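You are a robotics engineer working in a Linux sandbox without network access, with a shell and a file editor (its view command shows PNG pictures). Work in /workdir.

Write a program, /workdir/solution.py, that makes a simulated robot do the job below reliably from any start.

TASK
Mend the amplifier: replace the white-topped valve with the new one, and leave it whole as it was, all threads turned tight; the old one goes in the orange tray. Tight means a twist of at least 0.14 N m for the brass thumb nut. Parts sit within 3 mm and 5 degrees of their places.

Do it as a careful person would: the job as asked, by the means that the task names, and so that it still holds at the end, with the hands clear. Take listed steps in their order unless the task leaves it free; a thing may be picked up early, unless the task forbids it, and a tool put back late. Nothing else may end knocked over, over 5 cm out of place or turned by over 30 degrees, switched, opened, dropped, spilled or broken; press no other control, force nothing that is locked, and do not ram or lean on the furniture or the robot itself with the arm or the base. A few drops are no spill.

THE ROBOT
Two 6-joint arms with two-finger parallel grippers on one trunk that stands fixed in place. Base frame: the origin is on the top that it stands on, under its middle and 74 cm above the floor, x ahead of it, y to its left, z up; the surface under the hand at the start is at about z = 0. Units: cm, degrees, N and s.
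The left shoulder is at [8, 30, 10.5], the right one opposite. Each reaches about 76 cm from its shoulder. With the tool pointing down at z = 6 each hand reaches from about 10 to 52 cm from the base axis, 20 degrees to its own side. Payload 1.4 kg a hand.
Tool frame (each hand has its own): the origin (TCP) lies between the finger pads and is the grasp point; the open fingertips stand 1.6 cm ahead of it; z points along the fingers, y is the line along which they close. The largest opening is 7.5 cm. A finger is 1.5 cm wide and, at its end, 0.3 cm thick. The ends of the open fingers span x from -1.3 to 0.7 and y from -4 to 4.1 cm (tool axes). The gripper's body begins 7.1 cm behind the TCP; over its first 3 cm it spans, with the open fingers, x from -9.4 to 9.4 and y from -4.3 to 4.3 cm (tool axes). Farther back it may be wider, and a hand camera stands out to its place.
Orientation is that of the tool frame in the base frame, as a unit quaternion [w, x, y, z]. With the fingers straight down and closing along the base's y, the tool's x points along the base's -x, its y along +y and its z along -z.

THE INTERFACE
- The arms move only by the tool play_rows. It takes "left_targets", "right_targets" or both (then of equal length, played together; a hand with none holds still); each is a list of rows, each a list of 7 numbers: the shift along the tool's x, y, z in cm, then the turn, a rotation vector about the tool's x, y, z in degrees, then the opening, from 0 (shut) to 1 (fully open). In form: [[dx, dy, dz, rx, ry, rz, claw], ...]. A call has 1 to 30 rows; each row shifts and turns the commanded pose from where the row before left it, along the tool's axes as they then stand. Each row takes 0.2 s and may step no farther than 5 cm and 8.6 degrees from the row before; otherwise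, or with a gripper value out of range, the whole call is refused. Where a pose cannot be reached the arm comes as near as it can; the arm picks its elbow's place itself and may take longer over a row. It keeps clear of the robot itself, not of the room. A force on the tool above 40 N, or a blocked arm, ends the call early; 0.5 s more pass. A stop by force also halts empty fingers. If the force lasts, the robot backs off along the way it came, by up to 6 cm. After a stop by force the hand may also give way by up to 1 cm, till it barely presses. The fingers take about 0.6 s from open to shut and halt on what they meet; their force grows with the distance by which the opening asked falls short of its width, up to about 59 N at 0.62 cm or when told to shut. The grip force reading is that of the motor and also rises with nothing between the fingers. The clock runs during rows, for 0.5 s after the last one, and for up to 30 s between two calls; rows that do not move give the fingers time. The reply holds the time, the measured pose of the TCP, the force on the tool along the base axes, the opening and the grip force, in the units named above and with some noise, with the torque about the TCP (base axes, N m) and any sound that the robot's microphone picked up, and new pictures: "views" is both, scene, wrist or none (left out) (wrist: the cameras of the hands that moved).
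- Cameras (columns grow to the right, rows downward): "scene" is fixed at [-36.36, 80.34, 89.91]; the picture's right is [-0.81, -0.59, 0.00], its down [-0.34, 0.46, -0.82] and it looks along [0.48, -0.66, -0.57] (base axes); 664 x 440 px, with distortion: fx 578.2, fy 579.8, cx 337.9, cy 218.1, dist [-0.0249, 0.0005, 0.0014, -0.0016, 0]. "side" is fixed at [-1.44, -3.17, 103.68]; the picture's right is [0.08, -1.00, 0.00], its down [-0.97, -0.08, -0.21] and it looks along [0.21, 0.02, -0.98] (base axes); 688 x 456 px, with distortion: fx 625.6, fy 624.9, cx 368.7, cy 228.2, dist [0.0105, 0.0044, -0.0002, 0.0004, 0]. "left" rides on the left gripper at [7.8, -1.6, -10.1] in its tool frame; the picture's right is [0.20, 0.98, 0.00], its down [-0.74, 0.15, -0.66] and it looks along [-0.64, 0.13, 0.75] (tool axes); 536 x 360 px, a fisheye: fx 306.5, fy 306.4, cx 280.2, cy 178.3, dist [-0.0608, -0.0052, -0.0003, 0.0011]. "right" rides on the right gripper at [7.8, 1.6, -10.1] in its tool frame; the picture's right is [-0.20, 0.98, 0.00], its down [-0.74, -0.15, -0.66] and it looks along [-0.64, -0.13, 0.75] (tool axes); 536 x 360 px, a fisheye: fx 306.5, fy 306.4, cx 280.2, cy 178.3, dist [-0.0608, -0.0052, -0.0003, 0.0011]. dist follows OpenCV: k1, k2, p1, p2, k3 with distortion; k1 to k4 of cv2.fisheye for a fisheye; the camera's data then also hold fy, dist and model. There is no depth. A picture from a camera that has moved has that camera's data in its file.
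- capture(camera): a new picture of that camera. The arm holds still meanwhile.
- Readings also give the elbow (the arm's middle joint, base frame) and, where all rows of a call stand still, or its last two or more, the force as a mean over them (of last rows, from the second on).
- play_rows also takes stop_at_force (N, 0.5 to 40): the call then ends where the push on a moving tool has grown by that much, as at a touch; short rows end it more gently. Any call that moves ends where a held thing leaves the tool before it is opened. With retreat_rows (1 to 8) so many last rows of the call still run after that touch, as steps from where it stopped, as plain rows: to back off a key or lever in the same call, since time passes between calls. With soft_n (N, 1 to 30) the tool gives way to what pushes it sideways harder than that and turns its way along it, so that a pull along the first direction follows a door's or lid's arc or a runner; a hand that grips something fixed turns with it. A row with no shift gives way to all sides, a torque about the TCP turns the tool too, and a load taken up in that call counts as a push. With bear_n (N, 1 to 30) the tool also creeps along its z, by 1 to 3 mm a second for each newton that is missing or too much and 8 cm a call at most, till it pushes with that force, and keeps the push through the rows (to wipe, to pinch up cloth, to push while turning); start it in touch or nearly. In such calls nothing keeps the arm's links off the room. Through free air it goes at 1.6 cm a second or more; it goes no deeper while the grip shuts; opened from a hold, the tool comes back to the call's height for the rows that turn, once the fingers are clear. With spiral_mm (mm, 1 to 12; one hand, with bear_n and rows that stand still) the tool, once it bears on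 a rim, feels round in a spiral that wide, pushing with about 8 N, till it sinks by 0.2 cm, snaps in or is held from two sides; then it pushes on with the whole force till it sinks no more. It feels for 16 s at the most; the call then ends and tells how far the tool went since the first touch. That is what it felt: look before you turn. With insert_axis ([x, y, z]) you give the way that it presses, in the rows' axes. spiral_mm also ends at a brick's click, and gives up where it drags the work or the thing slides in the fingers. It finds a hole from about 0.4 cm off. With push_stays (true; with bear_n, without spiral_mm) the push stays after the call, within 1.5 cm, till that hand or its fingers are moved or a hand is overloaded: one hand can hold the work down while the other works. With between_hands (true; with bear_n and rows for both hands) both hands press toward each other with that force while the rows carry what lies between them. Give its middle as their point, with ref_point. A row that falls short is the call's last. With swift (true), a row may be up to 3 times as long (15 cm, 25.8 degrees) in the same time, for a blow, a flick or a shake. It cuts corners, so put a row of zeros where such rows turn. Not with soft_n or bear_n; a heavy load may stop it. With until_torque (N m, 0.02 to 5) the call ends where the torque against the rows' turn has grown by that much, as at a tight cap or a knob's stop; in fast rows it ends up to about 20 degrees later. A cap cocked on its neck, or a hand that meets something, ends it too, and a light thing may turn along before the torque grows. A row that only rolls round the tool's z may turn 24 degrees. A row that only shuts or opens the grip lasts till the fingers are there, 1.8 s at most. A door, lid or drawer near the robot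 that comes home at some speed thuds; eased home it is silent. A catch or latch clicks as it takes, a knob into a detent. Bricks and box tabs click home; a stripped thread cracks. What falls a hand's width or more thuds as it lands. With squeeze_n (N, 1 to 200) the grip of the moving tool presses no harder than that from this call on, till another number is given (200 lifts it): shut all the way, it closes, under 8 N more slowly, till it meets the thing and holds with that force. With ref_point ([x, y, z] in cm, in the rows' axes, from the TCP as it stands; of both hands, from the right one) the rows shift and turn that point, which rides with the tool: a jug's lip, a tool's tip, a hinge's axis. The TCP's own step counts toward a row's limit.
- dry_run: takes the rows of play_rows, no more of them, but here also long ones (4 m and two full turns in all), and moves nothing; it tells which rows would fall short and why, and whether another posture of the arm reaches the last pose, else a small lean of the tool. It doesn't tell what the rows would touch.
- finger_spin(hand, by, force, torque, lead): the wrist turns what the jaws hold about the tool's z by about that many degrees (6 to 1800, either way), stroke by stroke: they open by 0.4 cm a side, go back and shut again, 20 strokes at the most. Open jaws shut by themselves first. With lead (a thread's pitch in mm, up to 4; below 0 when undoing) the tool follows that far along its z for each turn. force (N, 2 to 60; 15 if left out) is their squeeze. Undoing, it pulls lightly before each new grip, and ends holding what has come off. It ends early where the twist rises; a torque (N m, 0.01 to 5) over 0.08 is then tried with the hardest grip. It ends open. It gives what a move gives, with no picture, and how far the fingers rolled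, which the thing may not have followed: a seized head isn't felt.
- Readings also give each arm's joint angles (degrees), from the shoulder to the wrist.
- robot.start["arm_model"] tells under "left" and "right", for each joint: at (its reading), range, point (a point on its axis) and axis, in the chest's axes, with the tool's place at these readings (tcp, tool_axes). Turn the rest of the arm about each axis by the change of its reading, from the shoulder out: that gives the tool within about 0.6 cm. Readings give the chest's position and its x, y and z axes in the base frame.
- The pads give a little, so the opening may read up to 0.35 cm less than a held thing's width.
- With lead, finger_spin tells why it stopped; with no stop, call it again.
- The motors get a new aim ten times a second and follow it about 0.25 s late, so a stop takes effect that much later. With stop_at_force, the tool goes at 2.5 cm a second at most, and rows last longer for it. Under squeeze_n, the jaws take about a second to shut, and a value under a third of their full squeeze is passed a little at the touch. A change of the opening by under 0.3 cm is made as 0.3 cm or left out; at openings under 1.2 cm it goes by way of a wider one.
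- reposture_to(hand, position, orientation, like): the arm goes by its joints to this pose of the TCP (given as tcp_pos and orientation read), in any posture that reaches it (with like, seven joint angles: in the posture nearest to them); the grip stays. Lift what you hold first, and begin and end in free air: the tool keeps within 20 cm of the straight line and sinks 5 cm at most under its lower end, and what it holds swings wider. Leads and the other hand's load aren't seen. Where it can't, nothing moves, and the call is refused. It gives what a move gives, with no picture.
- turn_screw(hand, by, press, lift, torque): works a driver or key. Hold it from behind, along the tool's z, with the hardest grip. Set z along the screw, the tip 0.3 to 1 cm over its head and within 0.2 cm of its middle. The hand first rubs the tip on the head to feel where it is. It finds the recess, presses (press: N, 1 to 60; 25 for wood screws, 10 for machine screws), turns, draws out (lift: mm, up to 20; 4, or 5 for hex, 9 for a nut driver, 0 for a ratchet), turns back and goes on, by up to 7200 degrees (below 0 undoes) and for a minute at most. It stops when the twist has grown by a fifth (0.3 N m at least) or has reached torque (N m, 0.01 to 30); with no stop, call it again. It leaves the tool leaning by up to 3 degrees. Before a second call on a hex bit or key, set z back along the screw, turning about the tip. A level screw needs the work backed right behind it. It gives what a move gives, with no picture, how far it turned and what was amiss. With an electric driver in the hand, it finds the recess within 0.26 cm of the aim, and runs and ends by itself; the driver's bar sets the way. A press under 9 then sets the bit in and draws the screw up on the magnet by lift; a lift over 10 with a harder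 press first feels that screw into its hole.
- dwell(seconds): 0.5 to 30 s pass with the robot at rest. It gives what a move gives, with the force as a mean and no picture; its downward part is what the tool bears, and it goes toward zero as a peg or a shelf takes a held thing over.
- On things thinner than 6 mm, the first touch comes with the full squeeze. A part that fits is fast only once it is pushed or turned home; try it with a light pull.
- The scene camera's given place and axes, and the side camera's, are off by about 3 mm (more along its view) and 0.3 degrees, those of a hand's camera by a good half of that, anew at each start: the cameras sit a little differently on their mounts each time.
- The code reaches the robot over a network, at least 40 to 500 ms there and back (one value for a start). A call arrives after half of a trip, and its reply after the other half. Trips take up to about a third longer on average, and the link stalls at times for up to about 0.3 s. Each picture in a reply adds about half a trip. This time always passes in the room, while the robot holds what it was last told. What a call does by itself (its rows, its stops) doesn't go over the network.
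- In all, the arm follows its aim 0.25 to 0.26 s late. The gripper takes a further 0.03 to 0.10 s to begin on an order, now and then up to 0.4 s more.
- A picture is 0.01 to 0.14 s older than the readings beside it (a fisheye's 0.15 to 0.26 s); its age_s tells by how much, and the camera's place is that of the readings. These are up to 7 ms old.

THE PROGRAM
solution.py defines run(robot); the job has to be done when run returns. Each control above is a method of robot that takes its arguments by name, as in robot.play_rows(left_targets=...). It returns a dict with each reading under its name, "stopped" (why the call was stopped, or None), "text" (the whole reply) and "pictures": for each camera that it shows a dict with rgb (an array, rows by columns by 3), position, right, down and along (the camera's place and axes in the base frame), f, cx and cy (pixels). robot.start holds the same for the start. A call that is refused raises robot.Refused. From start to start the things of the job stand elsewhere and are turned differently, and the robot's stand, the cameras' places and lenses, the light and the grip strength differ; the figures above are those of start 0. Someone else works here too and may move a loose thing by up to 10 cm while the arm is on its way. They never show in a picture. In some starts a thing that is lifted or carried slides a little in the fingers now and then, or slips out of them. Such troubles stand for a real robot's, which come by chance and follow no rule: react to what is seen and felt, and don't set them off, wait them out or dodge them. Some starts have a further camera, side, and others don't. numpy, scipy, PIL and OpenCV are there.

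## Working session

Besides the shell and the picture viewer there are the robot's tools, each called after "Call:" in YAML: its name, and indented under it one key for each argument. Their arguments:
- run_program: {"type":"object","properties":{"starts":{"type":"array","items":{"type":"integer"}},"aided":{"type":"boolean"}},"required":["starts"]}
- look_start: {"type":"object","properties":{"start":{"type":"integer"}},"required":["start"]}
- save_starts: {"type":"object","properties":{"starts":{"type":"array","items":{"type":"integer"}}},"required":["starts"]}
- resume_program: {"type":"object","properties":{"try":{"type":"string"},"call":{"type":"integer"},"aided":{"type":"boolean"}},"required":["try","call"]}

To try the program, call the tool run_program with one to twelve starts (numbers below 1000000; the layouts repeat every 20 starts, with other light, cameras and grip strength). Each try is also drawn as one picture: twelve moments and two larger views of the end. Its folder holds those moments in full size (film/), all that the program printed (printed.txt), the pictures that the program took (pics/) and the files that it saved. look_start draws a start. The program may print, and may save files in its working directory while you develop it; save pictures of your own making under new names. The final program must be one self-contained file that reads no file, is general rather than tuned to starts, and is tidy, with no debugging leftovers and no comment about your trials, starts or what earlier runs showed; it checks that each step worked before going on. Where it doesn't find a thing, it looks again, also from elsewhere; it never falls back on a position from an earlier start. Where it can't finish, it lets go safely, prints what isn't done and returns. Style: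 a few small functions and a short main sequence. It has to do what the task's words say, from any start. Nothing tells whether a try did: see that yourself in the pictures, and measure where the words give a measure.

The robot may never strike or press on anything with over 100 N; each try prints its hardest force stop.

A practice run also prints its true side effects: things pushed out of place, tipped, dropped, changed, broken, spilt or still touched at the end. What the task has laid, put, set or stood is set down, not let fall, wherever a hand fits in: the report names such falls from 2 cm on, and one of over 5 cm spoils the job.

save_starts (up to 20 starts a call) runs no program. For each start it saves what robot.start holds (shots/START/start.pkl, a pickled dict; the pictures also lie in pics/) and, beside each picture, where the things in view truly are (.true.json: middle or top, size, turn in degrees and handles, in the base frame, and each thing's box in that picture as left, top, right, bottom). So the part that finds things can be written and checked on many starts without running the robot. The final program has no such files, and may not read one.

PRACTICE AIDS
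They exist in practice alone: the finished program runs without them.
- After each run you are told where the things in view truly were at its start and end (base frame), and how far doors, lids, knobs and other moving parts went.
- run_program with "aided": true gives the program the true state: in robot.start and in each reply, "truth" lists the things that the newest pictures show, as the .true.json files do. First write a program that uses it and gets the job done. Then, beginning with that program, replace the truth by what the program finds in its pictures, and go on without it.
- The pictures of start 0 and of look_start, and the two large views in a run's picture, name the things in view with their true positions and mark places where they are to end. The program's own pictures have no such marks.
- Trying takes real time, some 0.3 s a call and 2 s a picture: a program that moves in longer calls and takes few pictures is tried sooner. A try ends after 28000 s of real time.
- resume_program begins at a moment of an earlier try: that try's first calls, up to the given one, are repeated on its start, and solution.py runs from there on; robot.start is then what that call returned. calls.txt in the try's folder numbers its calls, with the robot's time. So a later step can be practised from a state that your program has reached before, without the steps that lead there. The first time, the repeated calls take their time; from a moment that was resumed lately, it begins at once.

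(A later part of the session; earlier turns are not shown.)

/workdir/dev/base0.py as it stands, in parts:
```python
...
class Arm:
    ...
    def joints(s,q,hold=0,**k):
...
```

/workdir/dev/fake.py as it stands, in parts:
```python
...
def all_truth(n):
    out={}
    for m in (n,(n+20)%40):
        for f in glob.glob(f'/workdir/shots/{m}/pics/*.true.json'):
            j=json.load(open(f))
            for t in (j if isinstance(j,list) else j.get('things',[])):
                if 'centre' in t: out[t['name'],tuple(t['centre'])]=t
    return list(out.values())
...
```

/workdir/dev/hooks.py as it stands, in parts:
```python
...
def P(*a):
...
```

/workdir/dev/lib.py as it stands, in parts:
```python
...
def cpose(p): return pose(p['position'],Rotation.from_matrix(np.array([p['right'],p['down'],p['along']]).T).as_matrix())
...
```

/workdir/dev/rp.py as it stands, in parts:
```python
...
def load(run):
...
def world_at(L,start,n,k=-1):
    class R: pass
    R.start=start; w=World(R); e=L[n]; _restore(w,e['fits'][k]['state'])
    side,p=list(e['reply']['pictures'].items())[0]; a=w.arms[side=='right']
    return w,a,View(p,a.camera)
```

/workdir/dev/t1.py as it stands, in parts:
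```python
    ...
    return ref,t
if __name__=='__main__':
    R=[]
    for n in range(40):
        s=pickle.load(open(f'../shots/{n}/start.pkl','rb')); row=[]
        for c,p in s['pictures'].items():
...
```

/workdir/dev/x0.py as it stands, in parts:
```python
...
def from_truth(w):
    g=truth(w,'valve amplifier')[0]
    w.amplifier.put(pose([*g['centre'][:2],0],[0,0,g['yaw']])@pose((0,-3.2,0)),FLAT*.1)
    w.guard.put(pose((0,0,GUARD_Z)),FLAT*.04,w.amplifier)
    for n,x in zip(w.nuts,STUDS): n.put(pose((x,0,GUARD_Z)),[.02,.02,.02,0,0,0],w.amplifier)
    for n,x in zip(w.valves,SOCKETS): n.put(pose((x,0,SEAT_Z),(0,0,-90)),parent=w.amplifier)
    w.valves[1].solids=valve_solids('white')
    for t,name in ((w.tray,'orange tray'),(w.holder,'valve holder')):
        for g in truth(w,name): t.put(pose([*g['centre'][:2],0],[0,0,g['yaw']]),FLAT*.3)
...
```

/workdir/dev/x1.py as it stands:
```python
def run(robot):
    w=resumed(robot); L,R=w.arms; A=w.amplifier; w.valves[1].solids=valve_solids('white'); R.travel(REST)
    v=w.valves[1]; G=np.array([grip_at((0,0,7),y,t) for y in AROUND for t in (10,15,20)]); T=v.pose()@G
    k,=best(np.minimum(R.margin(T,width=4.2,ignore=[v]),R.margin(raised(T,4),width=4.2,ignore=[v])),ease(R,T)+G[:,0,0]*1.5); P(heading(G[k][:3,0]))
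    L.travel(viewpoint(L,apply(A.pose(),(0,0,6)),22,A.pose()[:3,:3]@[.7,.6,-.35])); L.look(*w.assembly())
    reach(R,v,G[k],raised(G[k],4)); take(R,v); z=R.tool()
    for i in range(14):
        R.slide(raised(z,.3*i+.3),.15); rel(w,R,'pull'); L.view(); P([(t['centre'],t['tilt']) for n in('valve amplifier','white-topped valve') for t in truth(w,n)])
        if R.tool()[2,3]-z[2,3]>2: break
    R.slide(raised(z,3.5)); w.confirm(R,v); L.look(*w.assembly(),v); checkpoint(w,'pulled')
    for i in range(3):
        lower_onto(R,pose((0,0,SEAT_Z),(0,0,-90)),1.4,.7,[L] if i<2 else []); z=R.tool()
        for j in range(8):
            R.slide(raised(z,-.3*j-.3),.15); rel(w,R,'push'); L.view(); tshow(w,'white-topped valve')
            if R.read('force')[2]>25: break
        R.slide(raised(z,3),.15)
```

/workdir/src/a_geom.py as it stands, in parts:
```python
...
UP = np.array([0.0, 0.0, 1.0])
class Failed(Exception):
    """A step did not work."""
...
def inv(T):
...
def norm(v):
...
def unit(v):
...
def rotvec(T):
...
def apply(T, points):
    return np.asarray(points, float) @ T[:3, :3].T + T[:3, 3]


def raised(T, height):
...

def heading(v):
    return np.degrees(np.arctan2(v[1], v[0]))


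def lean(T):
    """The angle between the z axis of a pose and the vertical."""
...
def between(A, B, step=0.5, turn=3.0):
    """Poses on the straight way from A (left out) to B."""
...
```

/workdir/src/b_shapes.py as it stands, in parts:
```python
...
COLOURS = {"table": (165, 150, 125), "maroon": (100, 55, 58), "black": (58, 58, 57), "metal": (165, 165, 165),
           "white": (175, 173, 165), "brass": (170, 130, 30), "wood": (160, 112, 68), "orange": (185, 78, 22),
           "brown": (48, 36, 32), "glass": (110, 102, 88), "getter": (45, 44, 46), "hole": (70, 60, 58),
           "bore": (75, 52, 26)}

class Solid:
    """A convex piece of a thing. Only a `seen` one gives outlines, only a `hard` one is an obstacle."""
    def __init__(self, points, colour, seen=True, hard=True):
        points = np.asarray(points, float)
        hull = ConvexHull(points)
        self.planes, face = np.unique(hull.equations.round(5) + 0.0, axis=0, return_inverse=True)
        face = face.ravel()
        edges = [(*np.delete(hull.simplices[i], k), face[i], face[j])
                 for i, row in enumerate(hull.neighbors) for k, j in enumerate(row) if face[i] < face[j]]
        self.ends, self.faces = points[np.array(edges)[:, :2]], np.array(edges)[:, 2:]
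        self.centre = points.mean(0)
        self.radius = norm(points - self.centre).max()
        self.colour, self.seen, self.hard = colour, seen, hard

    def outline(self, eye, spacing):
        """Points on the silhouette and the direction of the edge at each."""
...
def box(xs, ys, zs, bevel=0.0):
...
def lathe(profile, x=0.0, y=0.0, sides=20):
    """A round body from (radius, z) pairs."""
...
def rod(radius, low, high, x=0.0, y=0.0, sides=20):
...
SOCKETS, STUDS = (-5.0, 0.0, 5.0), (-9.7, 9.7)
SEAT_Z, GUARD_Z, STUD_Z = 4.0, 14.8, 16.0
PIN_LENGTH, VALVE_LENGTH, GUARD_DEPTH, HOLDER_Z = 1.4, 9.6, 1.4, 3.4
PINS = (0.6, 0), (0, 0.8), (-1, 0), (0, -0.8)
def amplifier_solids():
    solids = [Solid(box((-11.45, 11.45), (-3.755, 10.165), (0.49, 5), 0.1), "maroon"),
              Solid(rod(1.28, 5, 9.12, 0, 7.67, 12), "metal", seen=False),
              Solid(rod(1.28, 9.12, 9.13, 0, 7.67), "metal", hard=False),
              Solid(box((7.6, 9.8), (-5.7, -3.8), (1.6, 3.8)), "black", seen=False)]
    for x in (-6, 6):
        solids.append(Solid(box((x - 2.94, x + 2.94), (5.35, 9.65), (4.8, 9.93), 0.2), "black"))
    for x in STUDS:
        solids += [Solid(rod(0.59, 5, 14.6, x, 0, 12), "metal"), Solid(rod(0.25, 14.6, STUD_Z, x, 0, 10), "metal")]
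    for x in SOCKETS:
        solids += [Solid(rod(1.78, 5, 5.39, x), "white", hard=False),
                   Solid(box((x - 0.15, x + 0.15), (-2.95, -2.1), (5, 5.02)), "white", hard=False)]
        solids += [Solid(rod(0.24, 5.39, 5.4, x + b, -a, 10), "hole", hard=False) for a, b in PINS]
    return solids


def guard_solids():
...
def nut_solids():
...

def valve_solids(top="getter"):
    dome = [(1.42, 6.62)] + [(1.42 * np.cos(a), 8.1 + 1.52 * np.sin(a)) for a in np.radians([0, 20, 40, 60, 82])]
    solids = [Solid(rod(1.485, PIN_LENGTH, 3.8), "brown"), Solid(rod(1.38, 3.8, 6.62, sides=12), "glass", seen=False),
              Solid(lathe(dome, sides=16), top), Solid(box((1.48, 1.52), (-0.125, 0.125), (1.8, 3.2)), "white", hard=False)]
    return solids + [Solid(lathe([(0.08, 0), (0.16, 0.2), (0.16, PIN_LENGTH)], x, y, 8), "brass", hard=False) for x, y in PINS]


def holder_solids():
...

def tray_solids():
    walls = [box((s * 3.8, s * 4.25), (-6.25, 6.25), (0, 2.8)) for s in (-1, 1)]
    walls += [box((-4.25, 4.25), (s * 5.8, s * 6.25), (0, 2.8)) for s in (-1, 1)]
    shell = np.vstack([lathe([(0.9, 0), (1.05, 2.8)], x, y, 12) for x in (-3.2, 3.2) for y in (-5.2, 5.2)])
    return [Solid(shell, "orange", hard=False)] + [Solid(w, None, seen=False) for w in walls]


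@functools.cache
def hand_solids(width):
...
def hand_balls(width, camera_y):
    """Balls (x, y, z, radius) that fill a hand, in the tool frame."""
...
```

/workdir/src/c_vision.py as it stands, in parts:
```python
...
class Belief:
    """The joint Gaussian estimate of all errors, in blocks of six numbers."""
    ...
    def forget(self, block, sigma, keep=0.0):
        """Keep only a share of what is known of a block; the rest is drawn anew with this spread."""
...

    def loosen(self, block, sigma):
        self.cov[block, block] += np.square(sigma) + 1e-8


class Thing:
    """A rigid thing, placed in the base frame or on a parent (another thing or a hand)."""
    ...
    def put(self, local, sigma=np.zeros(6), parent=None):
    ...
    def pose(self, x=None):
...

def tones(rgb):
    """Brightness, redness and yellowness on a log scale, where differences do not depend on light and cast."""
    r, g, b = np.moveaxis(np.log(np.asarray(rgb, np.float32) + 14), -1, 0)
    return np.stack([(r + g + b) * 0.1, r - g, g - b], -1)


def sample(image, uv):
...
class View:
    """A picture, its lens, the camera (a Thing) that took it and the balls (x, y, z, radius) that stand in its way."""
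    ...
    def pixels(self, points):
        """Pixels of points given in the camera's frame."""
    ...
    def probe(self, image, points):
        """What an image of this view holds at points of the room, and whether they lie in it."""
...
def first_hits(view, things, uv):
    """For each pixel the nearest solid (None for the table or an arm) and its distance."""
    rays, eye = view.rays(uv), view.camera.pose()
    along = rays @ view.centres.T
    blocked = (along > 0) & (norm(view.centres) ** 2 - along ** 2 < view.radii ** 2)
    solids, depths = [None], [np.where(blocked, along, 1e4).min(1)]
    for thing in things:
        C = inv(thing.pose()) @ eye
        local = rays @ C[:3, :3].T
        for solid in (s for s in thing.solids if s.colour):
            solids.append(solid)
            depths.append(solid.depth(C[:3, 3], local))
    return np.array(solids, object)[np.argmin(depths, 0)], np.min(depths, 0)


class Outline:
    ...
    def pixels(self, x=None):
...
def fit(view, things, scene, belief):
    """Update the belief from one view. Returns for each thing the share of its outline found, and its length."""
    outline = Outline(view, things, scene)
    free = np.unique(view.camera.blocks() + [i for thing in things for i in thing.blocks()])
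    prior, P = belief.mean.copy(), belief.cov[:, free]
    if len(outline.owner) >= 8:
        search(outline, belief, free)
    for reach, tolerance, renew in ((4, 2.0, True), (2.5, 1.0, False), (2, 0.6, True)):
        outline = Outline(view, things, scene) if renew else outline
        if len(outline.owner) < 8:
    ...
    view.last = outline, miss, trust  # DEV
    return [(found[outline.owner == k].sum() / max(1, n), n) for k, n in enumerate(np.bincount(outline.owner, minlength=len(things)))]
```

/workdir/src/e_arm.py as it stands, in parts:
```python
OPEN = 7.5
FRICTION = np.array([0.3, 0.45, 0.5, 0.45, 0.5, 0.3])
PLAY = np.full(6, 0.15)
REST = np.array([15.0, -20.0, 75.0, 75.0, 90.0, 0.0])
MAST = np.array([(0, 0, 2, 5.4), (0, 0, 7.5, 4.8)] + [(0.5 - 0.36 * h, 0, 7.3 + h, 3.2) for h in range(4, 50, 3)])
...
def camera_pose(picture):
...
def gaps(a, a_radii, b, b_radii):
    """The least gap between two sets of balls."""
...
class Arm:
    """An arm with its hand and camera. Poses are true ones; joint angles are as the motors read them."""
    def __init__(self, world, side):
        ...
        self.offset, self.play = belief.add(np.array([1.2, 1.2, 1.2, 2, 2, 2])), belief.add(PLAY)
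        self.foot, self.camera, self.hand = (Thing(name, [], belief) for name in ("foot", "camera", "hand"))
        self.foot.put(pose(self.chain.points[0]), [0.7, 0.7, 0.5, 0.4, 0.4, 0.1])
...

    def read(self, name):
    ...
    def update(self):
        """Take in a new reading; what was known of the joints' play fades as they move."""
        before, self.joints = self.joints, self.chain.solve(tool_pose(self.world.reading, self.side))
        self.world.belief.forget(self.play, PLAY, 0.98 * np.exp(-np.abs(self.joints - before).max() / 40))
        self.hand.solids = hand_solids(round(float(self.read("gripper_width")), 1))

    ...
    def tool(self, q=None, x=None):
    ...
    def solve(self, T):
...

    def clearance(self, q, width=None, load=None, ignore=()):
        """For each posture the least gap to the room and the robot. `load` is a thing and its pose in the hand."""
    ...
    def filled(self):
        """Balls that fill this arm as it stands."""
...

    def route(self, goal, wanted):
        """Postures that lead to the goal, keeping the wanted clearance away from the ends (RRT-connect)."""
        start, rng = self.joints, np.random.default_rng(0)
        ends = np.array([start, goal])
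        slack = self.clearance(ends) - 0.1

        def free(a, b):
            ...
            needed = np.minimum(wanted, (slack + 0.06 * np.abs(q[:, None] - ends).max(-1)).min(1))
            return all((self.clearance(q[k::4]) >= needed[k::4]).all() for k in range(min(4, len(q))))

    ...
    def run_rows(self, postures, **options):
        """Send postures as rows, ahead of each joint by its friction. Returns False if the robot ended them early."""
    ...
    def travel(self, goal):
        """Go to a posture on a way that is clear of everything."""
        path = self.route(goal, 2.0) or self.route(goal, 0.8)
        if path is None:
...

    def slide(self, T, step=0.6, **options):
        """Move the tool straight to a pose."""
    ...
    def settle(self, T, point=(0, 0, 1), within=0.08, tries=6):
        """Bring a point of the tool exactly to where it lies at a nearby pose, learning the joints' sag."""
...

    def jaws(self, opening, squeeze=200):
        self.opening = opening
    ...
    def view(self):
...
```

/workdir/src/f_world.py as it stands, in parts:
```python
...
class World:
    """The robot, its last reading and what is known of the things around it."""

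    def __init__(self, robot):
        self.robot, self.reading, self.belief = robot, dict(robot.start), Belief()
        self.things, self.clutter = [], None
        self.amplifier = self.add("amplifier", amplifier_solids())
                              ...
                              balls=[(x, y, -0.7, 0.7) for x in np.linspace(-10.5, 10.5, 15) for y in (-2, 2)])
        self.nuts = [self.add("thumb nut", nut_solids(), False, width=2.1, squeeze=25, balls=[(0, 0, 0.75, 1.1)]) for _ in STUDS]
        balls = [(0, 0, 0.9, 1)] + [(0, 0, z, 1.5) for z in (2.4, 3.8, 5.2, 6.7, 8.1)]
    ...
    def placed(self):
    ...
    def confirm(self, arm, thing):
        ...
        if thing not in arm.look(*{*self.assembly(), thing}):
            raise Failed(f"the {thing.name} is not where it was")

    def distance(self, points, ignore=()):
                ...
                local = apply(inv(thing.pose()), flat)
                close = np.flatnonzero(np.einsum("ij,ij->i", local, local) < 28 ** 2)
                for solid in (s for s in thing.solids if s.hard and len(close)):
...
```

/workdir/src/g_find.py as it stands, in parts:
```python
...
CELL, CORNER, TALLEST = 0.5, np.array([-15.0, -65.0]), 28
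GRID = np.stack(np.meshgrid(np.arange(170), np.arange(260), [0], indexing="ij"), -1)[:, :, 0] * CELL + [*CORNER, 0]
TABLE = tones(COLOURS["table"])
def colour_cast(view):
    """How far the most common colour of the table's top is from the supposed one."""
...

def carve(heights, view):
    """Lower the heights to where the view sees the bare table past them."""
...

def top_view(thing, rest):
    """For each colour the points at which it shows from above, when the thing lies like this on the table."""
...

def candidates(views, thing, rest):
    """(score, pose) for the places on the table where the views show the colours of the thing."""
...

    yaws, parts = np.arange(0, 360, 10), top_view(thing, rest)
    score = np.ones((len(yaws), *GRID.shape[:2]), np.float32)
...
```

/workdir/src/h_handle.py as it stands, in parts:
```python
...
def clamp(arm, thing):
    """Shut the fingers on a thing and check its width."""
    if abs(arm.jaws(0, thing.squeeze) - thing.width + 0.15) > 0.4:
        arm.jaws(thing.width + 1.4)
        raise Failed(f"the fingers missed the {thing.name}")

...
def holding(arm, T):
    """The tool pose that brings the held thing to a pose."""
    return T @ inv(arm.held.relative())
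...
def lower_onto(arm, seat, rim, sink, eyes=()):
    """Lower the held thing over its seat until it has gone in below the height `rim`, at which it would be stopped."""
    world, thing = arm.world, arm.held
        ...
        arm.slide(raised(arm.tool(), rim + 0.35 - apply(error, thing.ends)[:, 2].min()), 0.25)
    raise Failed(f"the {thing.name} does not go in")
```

```bash
cd /workdir/dev; cat > t3.py <<'E'
from rp import *
import json
def tr(n,name):
    for m in (n,(n+20)%40):
        for f in glob.glob(f'/workdir/shots/{m}/pics/*.true.json'):
            j=json.load(open(f))
            for t in (j if isinstance(j,list) else j.get('things',[])):
                if t['name']==name and 'centre' in t and (name!='valve' or t['centre'][2]<3): return t
if __name__=='__main__':
  for n in range(int(sys.argv[1]),int(sys.argv[2])):
    s=pickle.load(open(f'../shots/{n}/start.pkl','rb'))
    class R: start=s
    w=World(R); views=[]; t0=time.time()
    for c,p in s['pictures'].items():
        if c in('left','right'): continue
        cam=Thing(c,[],w.belief,cast=0); cam.put(cpose(p)); balls=np.vstack([MAST]+[a.filled() for a in w.arms])
        cam.cast=colour_cast(View(p,cam,balls)); views.append(View(p,cam,balls))
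    out=[]
    for th,name,rest in ((w.amplifier,'valve amplifier',pose((0,-3.2,0))),(w.tray,'orange tray',np.eye(4)),(w.holder,'valve holder',np.eye(4)),(w.spare,'valve',pose((0,0,1.47),(-90,0,0))@pose((0,0,-4.8)))):
        for v in views:
            uv=np.mgrid[0:v.size[1]:4,0:v.size[0]:4][::-1].transpose(1,2,0)
            v.depth=cv2.resize(first_hits(v,w.placed(),uv.reshape(-1,2))[1].reshape(uv.shape[:2]).astype(np.float32),v.size,interpolation=cv2.INTER_NEAREST)
        g=tr(n,name); c=candidates(views,th,rest)
        if g is None: out.append('-'); continue
        T=pose([*g['centre'][:2],0],UP*g['yaw']); th.put(T@rest)
        e=[inv(T)@p@inv(rest) for _,p in c]
        ok=[i for i,x in enumerate(e) if norm(x[:2,3])<2.5 and (th is w.holder or abs((heading(x[:3,0])+30)%(180 if th is w.tray else 360)-30)<20)]
        out.append('%s #%s %.2f/%.2f d%.1f a%.0f'%(name[-6:],ok[0] if ok else 'X',c[0][0],c[1][0],norm(e[0][:2,3]),heading(e[0][:3,0])))
    print(n,len(views),' | '.join(out),'%.0fs'%(time.time()-t0),flush=True)
E
(OMP_NUM_THREADS=1 python3 t3.py 0 10 > /tmp/a.txt 2>&1 &  OMP_NUM_THREADS=1 python3 t3.py 10 20 > /tmp/b.txt 2>&1; wait); cat /tmp/a.txt /tmp/b.txt
```

```text
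0 2 lifier #0 0.49/0.41 d1.4 a-6 | e tray #0 0.48/0.47 d0.5 a-0 | holder #0 0.50/0.50 d0.6 a50 | valve #0 0.41/0.38 d0.6 a-2 2s
1 2 lifier #0 0.43/0.42 d1.7 a-6 | e tray #0 0.51/0.49 d2.3 a-0 | holder #X 0.43/0.43 d52.6 a0 | valve #0 0.43/0.40 d1.6 a-3 2s
2 2 lifier #0 0.46/0.41 d0.9 a-7 | e tray #0 0.47/0.47 d1.6 a8 | holder #0 0.47/0.47 d0.5 a150 | valve #X 0.38/0.37 d20.4 a143 2s
3 2 lifier #0 0.43/0.42 d1.3 a-0 | e tray #X 0.48/0.48 d2.7 a-80 | holder #0 0.58/0.58 d1.0 a170 | valve #X 0.38/0.36 d24.3 a-161 2s
4 2 lifier #3 0.42/0.42 d30.7 a173 | e tray #0 0.57/0.55 d1.7 a-6 | holder #0 0.40/0.40 d1.0 a30 | valve #1 0.41/0.41 d16.8 a149 2s
5 2 lifier #0 0.47/0.42 d0.5 a-6 | - | holder #0 0.48/0.48 d0.6 a120 | valve #0 0.40/0.40 d0.4 a-1 2s
6 2 lifier #0 0.54/0.45 d0.6 a-5 | e tray #X 0.46/0.44 d3.8 a180 | holder #0 0.47/0.47 d0.2 a90 | valve #0 0.37/0.36 d0.7 a-6 2s
7 2 lifier #0 0.50/0.40 d0.0 a-8 | - | holder #0 0.54/0.54 d0.2 a-140 | valve #0 0.41/0.40 d0.4 a-3 2s
8 2 lifier #0 0.48/0.43 d0.5 a-5 | - | holder #0 0.58/0.58 d0.2 a40 | valve #X 0.39/0.38 d20.9 a151 2s
9 2 lifier #0 0.47/0.42 d0.8 a-4 | e tray #0 0.47/0.46 d2.0 a-20 | holder #X 0.37/0.37 d59.3 a0 | valve #X 0.39/0.38 d50.9 a112 2s
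10 2 lifier #0 0.46/0.43 d0.6 a5 | e tray #X 0.46/0.45 d2.8 a180 | holder #0 0.56/0.56 d0.2 a130 | valve #0 0.43/0.40 d0.4 a-1 2s
11 2 lifier #0 0.50/0.43 d0.6 a2 | e tray #0 0.49/0.48 d1.3 a-0 | holder #0 0.64/0.64 d0.9 a130 | valve #0 0.44/0.40 d0.6 a-4 2s
12 2 lifier #0 0.47/0.45 d1.4 a-3 | e tray #0 0.45/0.43 d1.7 a-20 | holder #X 0.41/0.41 d4.5 a-40 | valve #1 0.39/0.38 d55.4 a-38 2s
13 2 lifier #0 0.52/0.51 d0.1 a-1 | e tray #X 0.39/0.38 d58.2 a-50 | holder #X 0.47/0.47 d50.7 a60 | valve #X 0.40/0.39 d42.3 a-16 2s
14 2 lifier #0 0.53/0.48 d0.4 a5 | e tray #X 0.43/0.42 d2.9 a177 | holder #0 0.52/0.52 d0.5 a-150 | valve #1 0.39/0.38 d32.8 a-150 2s
15 2 lifier #0 0.55/0.43 d0.6 a-4 | e tray #X 0.45/0.43 d3.3 a-155 | holder #0 0.50/0.50 d0.6 a130 | valve #0 0.40/0.39 d2.2 a12 2s
16 2 lifier #0 0.48/0.41 d0.7 a-1 | - | holder #0 0.53/0.52 d0.2 a170 | valve #X 0.39/0.36 d29.1 a16 2s
17 2 lifier #0 0.51/0.43 d0.3 a-4 | e tray #0 0.53/0.52 d1.0 a-177 | holder #X 0.55/0.55 d59.1 a0 | valve #0 0.42/0.40 d0.4 a-7 2s
18 2 lifier #2 0.43/0.43 d4.5 a43 | e tray #0 0.54/0.53 d0.2 a-0 | holder #X 0.46/0.46 d58.6 a0 | valve #0 0.44/0.39 d0.4 a-0 2s
19 2 lifier #0 0.45/0.42 d1.5 a9 | e tray #X 0.41/0.40 d3.6 a120 | holder #0 0.52/0.52 d0.7 a-170 | valve #X 0.40/0.37 d50.0 a134 2s
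```

```bash
cd /workdir; python3 - <<'E'
p='src/g_find.py'; s=open(p).read()
a=s.index('def carve'); b=s.index('def top_view')
s=s[:a]+'''def bare_table(view):
    off = cv2.GaussianBlur(view.tones, (0, 0), 1) - TABLE
    alike = (norm(off[..., 1:]) < 0.042) & (abs(off[..., 0] + 0.04) < 0.17)
    patches, _ = ndimage.label(ndimage.binary_opening(alike, iterations=2))
    return np.float32((patches > 0) & (np.bincount(patches.ravel()) > 1200)[patches])


def carve(heights, view):
    """Lower the heights to where the view sees the bare table past them."""
    levels = np.arange(TALLEST)[:, None, None]
    bare, inside = view.probe(bare_table(view), GRID[::2, ::2] + levels[..., None] * UP)
    return np.where(inside & (bare > 0.9), np.minimum(levels, heights), heights).min(0)


'''+s[b:]
a=s.index('def candidates'); b=s.index('    yaws, parts')
s=s[:a]+'''def depth_image(view, things):
    uv = np.mgrid[2:view.size[1]:4, 2:view.size[0]:4][::-1].transpose(1, 2, 0)
    depth = first_hits(view, things, uv.reshape(-1, 2))[1].reshape(uv.shape[:2])
    return cv2.resize(np.float32(depth), view.size, interpolation=cv2.INTER_NEAREST)


def candidates(views, thing, rest):
    """(score, pose) for the places on the table where the views show the colours of the thing."""
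    images = [np.dstack([view.tones, view.depth, bare_table(view)]) for view in views]

    @functools.cache
    def layer(z):
        seen, inside = map(np.array, zip(*[view.probe(image, GRID + UP * z) for view, image in zip(views, images)]))
        clear = inside & (seen[..., 3] > [norm(GRID + UP * z - view.eye[:3, 3]) - 1 for view in views])
        return seen[..., :3], clear, (seen[..., 4] * inside).max(0)

    def evidence(colour, z):
        (seen, clear, bare), tone = layer(z), tones(COLOURS[colour])
        off = norm((seen - tone) * [0.4 if colour in ("table", "metal") else 1, 1, 1]) / (0.05 + 0.3 * norm(tone - TABLE))
        alike = clear * np.exp(-0.5 * off ** 2)
        return np.float32(np.maximum(bare, alike.max(0)) if colour == "table" else (1 - bare) * alike.sum(0) / (clear.sum(0) + 0.4))

'''+s[b:]
open(p,'w').write(s)
E
cd dev; sed -i 's/balls=np.vstack(\[MAST\]+\[a.filled() for a in w.arms\])/balls=np.vstack([MAST]+[a.filled() for a in w.arms])*[1,1,1,.8]/' t3.py
(OMP_NUM_THREADS=1 python3 t3.py 0 10 > /tmp/a.txt 2>&1 &  OMP_NUM_THREADS=1 python3 t3.py 10 20 > /tmp/b.txt 2>&1; wait); cat /tmp/a.txt /tmp/b.txt
```

```text
0 2 lifier #0 0.52/0.40 d0.9 a-6 | e tray #0 0.60/0.58 d0.5 a-0 | holder #0 0.64/0.64 d0.6 a60 | valve #0 0.41/0.28 d0.6 a-2 2s
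1 2 lifier #0 0.47/0.43 d1.7 a4 | e tray #1 0.65/0.62 d2.7 a-0 | holder #X 0.44/0.44 d52.3 a90 | valve #0 0.37/0.35 d1.4 a-3 2s
2 2 lifier #0 0.53/0.43 d0.2 a3 | e tray #0 0.60/0.58 d0.7 a178 | holder #0 0.59/0.59 d0.5 a150 | valve #3 0.32/0.31 d42.3 a43 2s
3 2 lifier #0 0.49/0.42 d0.7 a-0 | e tray #X 0.54/0.54 d1.3 a110 | holder #0 0.71/0.71 d1.0 a150 | valve #1 0.31/0.28 d40.9 a99 2s
4 2 lifier #0 0.45/0.43 d0.8 a3 | e tray #0 0.64/0.62 d1.7 a-6 | holder #0 0.43/0.43 d0.6 a20 | valve #0 0.40/0.30 d1.1 a-1 2s
5 2 lifier #0 0.51/0.42 d1.1 a-6 | - | holder #0 0.66/0.66 d0.6 a80 | valve #0 0.41/0.31 d0.4 a-1 2s
6 2 lifier #0 0.61/0.45 d0.6 a-5 | e tray #X 0.55/0.54 d3.6 a90 | holder #0 0.61/0.60 d0.2 a0 | valve #0 0.38/0.28 d0.7 a-6 2s
7 2 lifier #0 0.54/0.40 d0.5 a2 | - | holder #0 0.74/0.74 d0.2 a170 | valve #0 0.38/0.34 d0.4 a-3 2s
8 2 lifier #0 0.54/0.37 d0.5 a-5 | - | holder #0 0.76/0.76 d0.2 a-140 | valve #1 0.35/0.31 d78.5 a-79 2s
9 2 lifier #0 0.52/0.41 d0.8 a-4 | e tray #0 0.63/0.62 d0.6 a-0 | holder #X 0.32/0.32 d6.2 a50 | valve #X 0.33/0.32 d1.4 a22 2s
10 2 lifier #0 0.53/0.41 d0.1 a-5 | e tray #X 0.58/0.55 d2.8 a180 | holder #0 0.66/0.66 d0.2 a-150 | valve #0 0.42/0.29 d0.4 a-1 2s
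11 2 lifier #0 0.52/0.41 d0.6 a2 | e tray #0 0.56/0.54 d1.3 a-0 | holder #0 0.72/0.72 d0.9 a130 | valve #0 0.42/0.29 d0.6 a-4 2s
12 2 lifier #0 0.53/0.39 d0.7 a-3 | e tray #0 0.59/0.58 d1.3 a-0 | holder #0 0.45/0.45 d1.2 a-90 | valve #1 0.32/0.31 d51.5 a-128 2s
13 2 lifier #0 0.57/0.48 d0.1 a-1 | e tray #X 0.40/0.39 d3.2 a-0 | holder #X 0.51/0.51 d50.7 a60 | valve #0 0.31/0.30 d0.6 a-6 2s
14 2 lifier #0 0.56/0.45 d0.4 a5 | e tray #0 0.48/0.45 d1.0 a177 | holder #0 0.60/0.60 d0.5 a-60 | valve #0 0.40/0.30 d0.6 a0 2s
15 2 lifier #0 0.59/0.42 d0.6 a-4 | e tray #X 0.47/0.44 d3.8 a-155 | holder #0 0.58/0.58 d0.6 a-50 | valve #0 0.33/0.30 d0.8 a-8 2s
16 2 lifier #0 0.51/0.39 d0.4 a-1 | - | holder #0 0.71/0.71 d0.2 a170 | valve #X 0.31/0.31 d50.2 a-44 2s
17 2 lifier #0 0.62/0.43 d0.3 a-4 | e tray #0 0.63/0.60 d1.0 a-177 | holder #0 0.70/0.70 d0.3 a-150 | valve #0 0.44/0.29 d0.4 a-7 2s
18 2 lifier #0 0.46/0.44 d0.5 a-7 | e tray #0 0.64/0.62 d0.2 a-0 | holder #X 0.50/0.50 d58.2 a90 | valve #0 0.43/0.36 d0.4 a-0 2s
19 2 lifier #0 0.50/0.38 d0.6 a-1 | e tray #X 0.46/0.46 d3.2 a110 | holder #0 0.72/0.72 d0.2 a100 | valve #X 0.36/0.36 d50.0 a134 2s
```

```bash
cd /workdir; cp -r src /tmp/src_old; python3 - <<'E'
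def edit(p,*pairs):
    s=open(p).read()
    for a,b in pairs:
        if isinstance(a,tuple):
            i=s.index(a[0]); j=s.index(a[1],i) if a[1] else len(s); s=s[:i]+b+s[j:]
        else:
            assert s.count(a)==1,(p,a,s.count(a)); s=s.replace(a,b)
    open(p,'w').write(s)
open('dev/ed.py','w').write('''def edit(p,*pairs):
    """pairs: (old,new) or ((from,upto),new)"""
    p='/workdir/'+p; s=open(p).read()
    for a,b in pairs:
        if isinstance(a,tuple):
            i=s.index(a[0]); j=s.index(a[1],i) if a[1] else len(s); s=s[:i]+b+s[j:]
        else:
            assert s.count(a)==1,(p,a,s.count(a)); s=s.replace(a,b)
    open(p,'w').write(s)
''')
edit('src/a_geom.py',
('''    return np.asarray(points, float) @ T[:3, :3].T + T[:3, 3]
''','''    """Points moved by a pose, or by each of many poses."""
    return np.asarray(points, float) @ np.swapaxes(T[..., :3, :3], -1, -2) + (T[:3, 3] if T.ndim == 2 else T[..., None, :3, 3])
'''),
('''def heading(v):''','''def turned(angle):
    return pose(r=UP * angle)


def heading(v):'''))
edit('src/b_shapes.py',
('''"bore": (75, 52, 26)}''','''"bore": (75, 52, 26), "ivory": (175, 173, 165)}'''),
('''5.39, x), "white"''','''5.39, x), "ivory"'''),('''(5, 5.02)), "white"''','''(5, 5.02)), "ivory"'''),
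('''def valve_solids(top="getter"):
''','''def valve_solids(top):
'''),
('''Solid(lathe(dome, sides=16), top), Solid(box((1.48, 1.52), (-0.125, 0.125), (1.8, 3.2)), "white", hard=False)]''',
'''Solid(lathe(dome, sides=16), top, seen=top != "glass"),
              Solid(box((1.48, 1.52), (-0.125, 0.125), (1.8, 3.2)), "ivory", hard=False)]'''),
(('def tray_solids','@functools.cache'),'''def tray_solids():
    rim = np.vstack([lathe([(0.9, 0), (1.05, 2.8)], x, y, 16) for x in (-3.2, 3.2) for y in (-5.2, 5.2)])
    rim = np.vstack([rim, box((-3.8, 3.8), (-5.8, 5.8), (0, 2.8))])
    walls = [rim[rim @ outward > 0.99] for s in (-1, 1) for outward in ((s / 3.8, 0, 0), (0, s / 5.8, 0))]
    return [Solid(points, "orange") for points in walls + [box((-3.8, 3.8), (-5.8, 5.8), (0, TRAY_FLOOR))]]


'''),
('PIN_LENGTH, VALVE_LENGTH, GUARD_DEPTH, HOLDER_Z = 1.4, 9.6, 1.4, 3.4','PIN_LENGTH, GUARD_DEPTH, HOLDER_Z, TRAY_FLOOR = 1.4, 1.4, 3.4, 0.4'),
('''        self.colour, self.seen, self.hard = colour, seen, hard
''','''        self.points, self.colour, self.seen, self.hard = points, colour, seen, hard
'''))
edit('src/c_vision.py',
(('    def loosen(self, block','def tones'),'''    def loosen(self, block, sigma, axes=np.eye(6)):
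        self.cov[np.ix_(block, block)] += axes * np.square(sigma) @ axes.T + 1e-8 * np.eye(6)

    def save(self):
        return self.mean.copy(), self.cov.copy()

    def restore(self, saved):
        self.mean, self.cov = saved[0].copy(), saved[1].copy()


class Thing:
    """A rigid thing, placed in the base frame or on a parent (another thing or a hand)."""

    def __init__(self, name, solids, belief, **traits):
        self.name, self.solids, self.belief = name, solids, belief
        self.block, self.local, self.parent = belief.add(np.zeros(6)), None, None
        self.round, self.keyed, self.cast = False, False, 0
        self.__dict__.update(traits)

    def put(self, local, sigma=np.zeros(6), parent=None):
        self.local, self.parent = local, parent
        self.belief.forget(self.block, np.zeros(6))
        self.loosen(sigma)

    def move_to(self, parent, sigma):
        """From now on the thing rides on this parent."""
        self.put(inv(parent.pose()) @ self.pose() if parent else self.pose(), sigma, parent)

    def loosen(self, sigma, frame=None):
        """Allow for an unknown shift and turn about the axes of a frame (by default the thing's own)."""
        D = np.eye(4) if frame is None else inv(self.pose()) @ frame
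        axes = np.kron(np.eye(2), D[:3, :3])
        axes[:3, 3:] = np.radians(np.cross(D[:3, 3], D[:3, :3].T).T)
        axes[5] *= not self.round
        self.belief.loosen(self.block, sigma, axes)

    def relative(self, x=None):
        error = (self.belief.mean if x is None else x)[self.block]
        return self.local @ pose(error[:3], error[3:])

    def pose(self, x=None):
        return self.parent.pose(x) @ self.relative(x) if self.parent else self.relative(x)

    def corners(self):
        return np.vstack([solid.points for solid in self.solids])

    def middle(self):
        return apply(self.pose(), (self.corners().min(0) + self.corners().max(0)) / 2)

    def blocks(self):
        return [*self.block, *(self.parent.blocks() if self.parent else [])]


'''),
('for solid in (s for s in thing.solids if s.colour):','for solid in thing.solids:'),
('''    return [(found[outline.owner''','''    return [(found[outline.owner'''))
edit('src/e_arm.py',
('''Thing(name, [], belief) for name in ("foot", "camera", "hand"))''','''Thing(name, [], belief) for name in ("foot", side, "hand"))'''),
('''        self.world.belief.forget(self.play, PLAY, 0.98 * np.exp(-np.abs(self.joints - before).max() / 40))
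''','''        self.world.belief.forget(self.play, PLAY, 0.95 * np.exp(-np.abs(self.joints - before).max() / 40))
        self.world.belief.loosen(self.offset, 0.004 * np.sqrt(np.abs(self.joints - before)))
'''),
(('    def clearance(','    def route('),'''    def bulk(self, width=None):
        return hand_balls(self.read("gripper_width") if width is None else width, self.camera.local[1, 3])

    def limbs(self, q=None):
        return np.column_stack(self.chain.balls(self.joints if q is None else q))

    def filled(self):
        """Balls that fill this arm as it stands; the fingers come first."""
        return np.vstack([np.c_[apply(self.tool(), self.bulk()[:, :3]), self.bulk()[:, 3] + 0.6], self.limbs()])

    def clearance(self, q, balls, ignore, other, table=1):
        """For each posture the least gap from the hand (these balls) and the forearm to the room and the robot."""
        hand, radii = apply(self.tool(q), balls[:, :3]), balls[:, 3]
        limbs, sizes = self.chain.balls(q)
        moving, fixed = (np.concatenate([hand, limbs[:, 9:]], 1), np.r_[radii, sizes[9:]]), np.vstack([MAST, other])
        return np.minimum.reduce([(self.world.distance(moving[0], ignore) - moving[1]).min(1),
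                                  (moving[0][..., 2] - moving[1]).min(1) * table,
                                  gaps(hand, radii, limbs[:, :7], sizes[:7]), gaps(*moving, fixed[:, :3], fixed[:, 3])])

    def margin(self, T, width=None, ignore=(), other=REST):
        """For tool poses: the clearance with the other arm at a posture, negative where the joints do not reach."""
        q = self.solve(np.reshape(T, (-1, 4, 4)))
        margin = np.minimum(self.chain.room(q) - 1.5, 30) / 2
        reached = margin > 0
        if reached.any():
            clear = self.clearance(q[reached], self.bulk(width), ignore, self.world.other(self).limbs(other), table=4)
            margin[reached] = np.minimum(margin[reached] + 0.2, clear)
        return margin.reshape(np.shape(T)[:-2])

'''),
('''        ends = np.array([start, goal])
        slack = self.clearance(ends) - 0.1
''','''        ends, balls, load = np.array([start, goal]), self.bulk(max(self.opening, self.read("gripper_width"))), self.held
        if load:
            balls = np.vstack([balls, np.c_[apply(load.relative(), load.balls[:, :3]), load.balls[:, 3]]])
        clearance = functools.partial(self.clearance, balls=balls, ignore=[load], other=self.world.other(self).filled())
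        slack = clearance(ends) - 0.1
'''),
('all((self.clearance(q[k::4])','all((clearance(q[k::4])'),
('''        path = self.route(goal, 2.0) or''','''        if np.abs(goal - self.joints).max() < 1:
            return
        path = self.route(goal, 2.0) or'''),
(('    def jaws(',None),'''    def press(self, T, point, force):
        """Aim at a pose and bear upwards with this force (N) at a point of the tool, allowing for the soft joints."""
        q = self.solve(T)
        levers = (apply(self.tool(q + np.eye(6) * 0.01), [point])[:, 0, 2] - apply(T, point)[2]) / np.radians(1)
        return self.run_rows(np.linspace(self.aim, q + force * levers / STIFFNESS, 4)[1:])

    def jaws(self, opening, squeeze=200):
        self.opening = opening
        self.world.call("play_rows", **{self.side + "_targets": [[0] * 6 + [opening / OPEN]]}, squeeze_n=squeeze)
        return float(self.read("gripper_width"))


'''),
('PLAY = np.full(6, 0.15)\n','STIFFNESS = np.array([1.45, 1.45, 1.45, 0.155, 0.155, 0.14])\nPLAY = np.full(6, 0.15)\n'))
E
cat > src/f_colour.py <<'E'
# ---------------------------------------------------------------- colours on the table

CELL, TALLEST = 0.5, 28
GRID = np.stack(np.meshgrid(np.arange(-15, 70, CELL), np.arange(-65, 65, CELL), [0], indexing="ij"), -1)[:, :, 0]
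WORKSPACE = (abs(GRID[..., 0] - 26) < 32) & (abs(GRID[..., 1]) < 48)
TABLE = tones(COLOURS["table"])


def colour_cast(view):
    """How far the most common colour of the table's top is from the supposed one."""
    seen, inside = view.probe(view.tones, GRID)
    seen, cast = seen[inside & WORKSPACE & (GRID[..., 0] < 45)] - TABLE, np.zeros(3)
    for width in (0.12, 0.08, 0.05, 0.04, 0.03, 0.03):
        cast = np.average(seen, 0, np.exp(-0.5 * (norm((seen - cast) * [0.4, 1, 1]) / width) ** 2) + 1e-12)
    return cast.astype(np.float32)


def likeness(seen, colour):
    tone = tones(COLOURS[colour])
    off = norm((seen - tone) * [0.4 if colour in ("table", "metal") else 1, 1, 1])
    return np.exp(-0.5 * (off / (0.05 + 0.3 * norm(tone - TABLE))) ** 2)


def bare_table(view):
    off = cv2.GaussianBlur(view.tones, (0, 0), 1) - TABLE
    alike = (norm(off[..., 1:]) < 0.042) & (abs(off[..., 0] + 0.04) < 0.17)
    patches, _ = ndimage.label(ndimage.binary_opening(alike, iterations=2))
    return np.float32((patches > 0) & (np.bincount(patches.ravel()) > 1200)[patches])


def carve(heights, view):
    """Lower the heights, one for each square cm, to where the view sees the bare table past them."""
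    levels = np.arange(TALLEST)[:, None, None]
    bare, inside = view.probe(bare_table(view), GRID[::2, ::2] + levels[..., None] * UP)
    return np.where(inside & (bare > 0.9), np.minimum(levels, heights), heights).min(0)


def depth_image(view, things):
    uv = np.mgrid[2:view.size[1]:4, 2:view.size[0]:4][::-1].transpose(1, 2, 0)
    depth = first_hits(view, things, uv.reshape(-1, 2))[1].reshape(uv.shape[:2])
    return cv2.resize(np.float32(depth), view.size, interpolation=cv2.INTER_NEAREST)


def top_view(thing):
    """For each colour the points at which it shows from above, when the thing lies on the table."""
    rest, eye = thing.rests[0], UP * 500
    corners = apply(rest, thing.corners())
    low, high = corners.min(0) - 1.2, corners.max(0) + 1.2
    step = norm(high - low) / 45
    ground = np.array([(x, y, 0) for x in np.arange(low[0], high[0], step) for y in np.arange(low[1], high[1], step)])
    rays = unit(ground - eye)
    depths = np.array([solid.depth(apply(inv(rest), eye), rays @ rest[:3, :3]) for solid in thing.solids] + [norm(ground - eye)])
    colours = np.array([solid.colour for solid in thing.solids] + ["table"])[depths.argmin(0)]
    points = eye + rays * depths.min(0)[:, None]
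    return {colour: points[colours == colour] for colour in sorted(set(colours) - {"glass", "hole", "bore", "ivory"})}


def candidates(views, thing):
    """The places on the table (poses) where the views best show the colours of the thing."""
    images = [np.dstack([view.tones, view.depth, bare_table(view)]) for view in views]

    @functools.cache
    def layer(z):
        seen, inside = map(np.array, zip(*[view.probe(image, GRID + UP * z) for view, image in zip(views, images)]))
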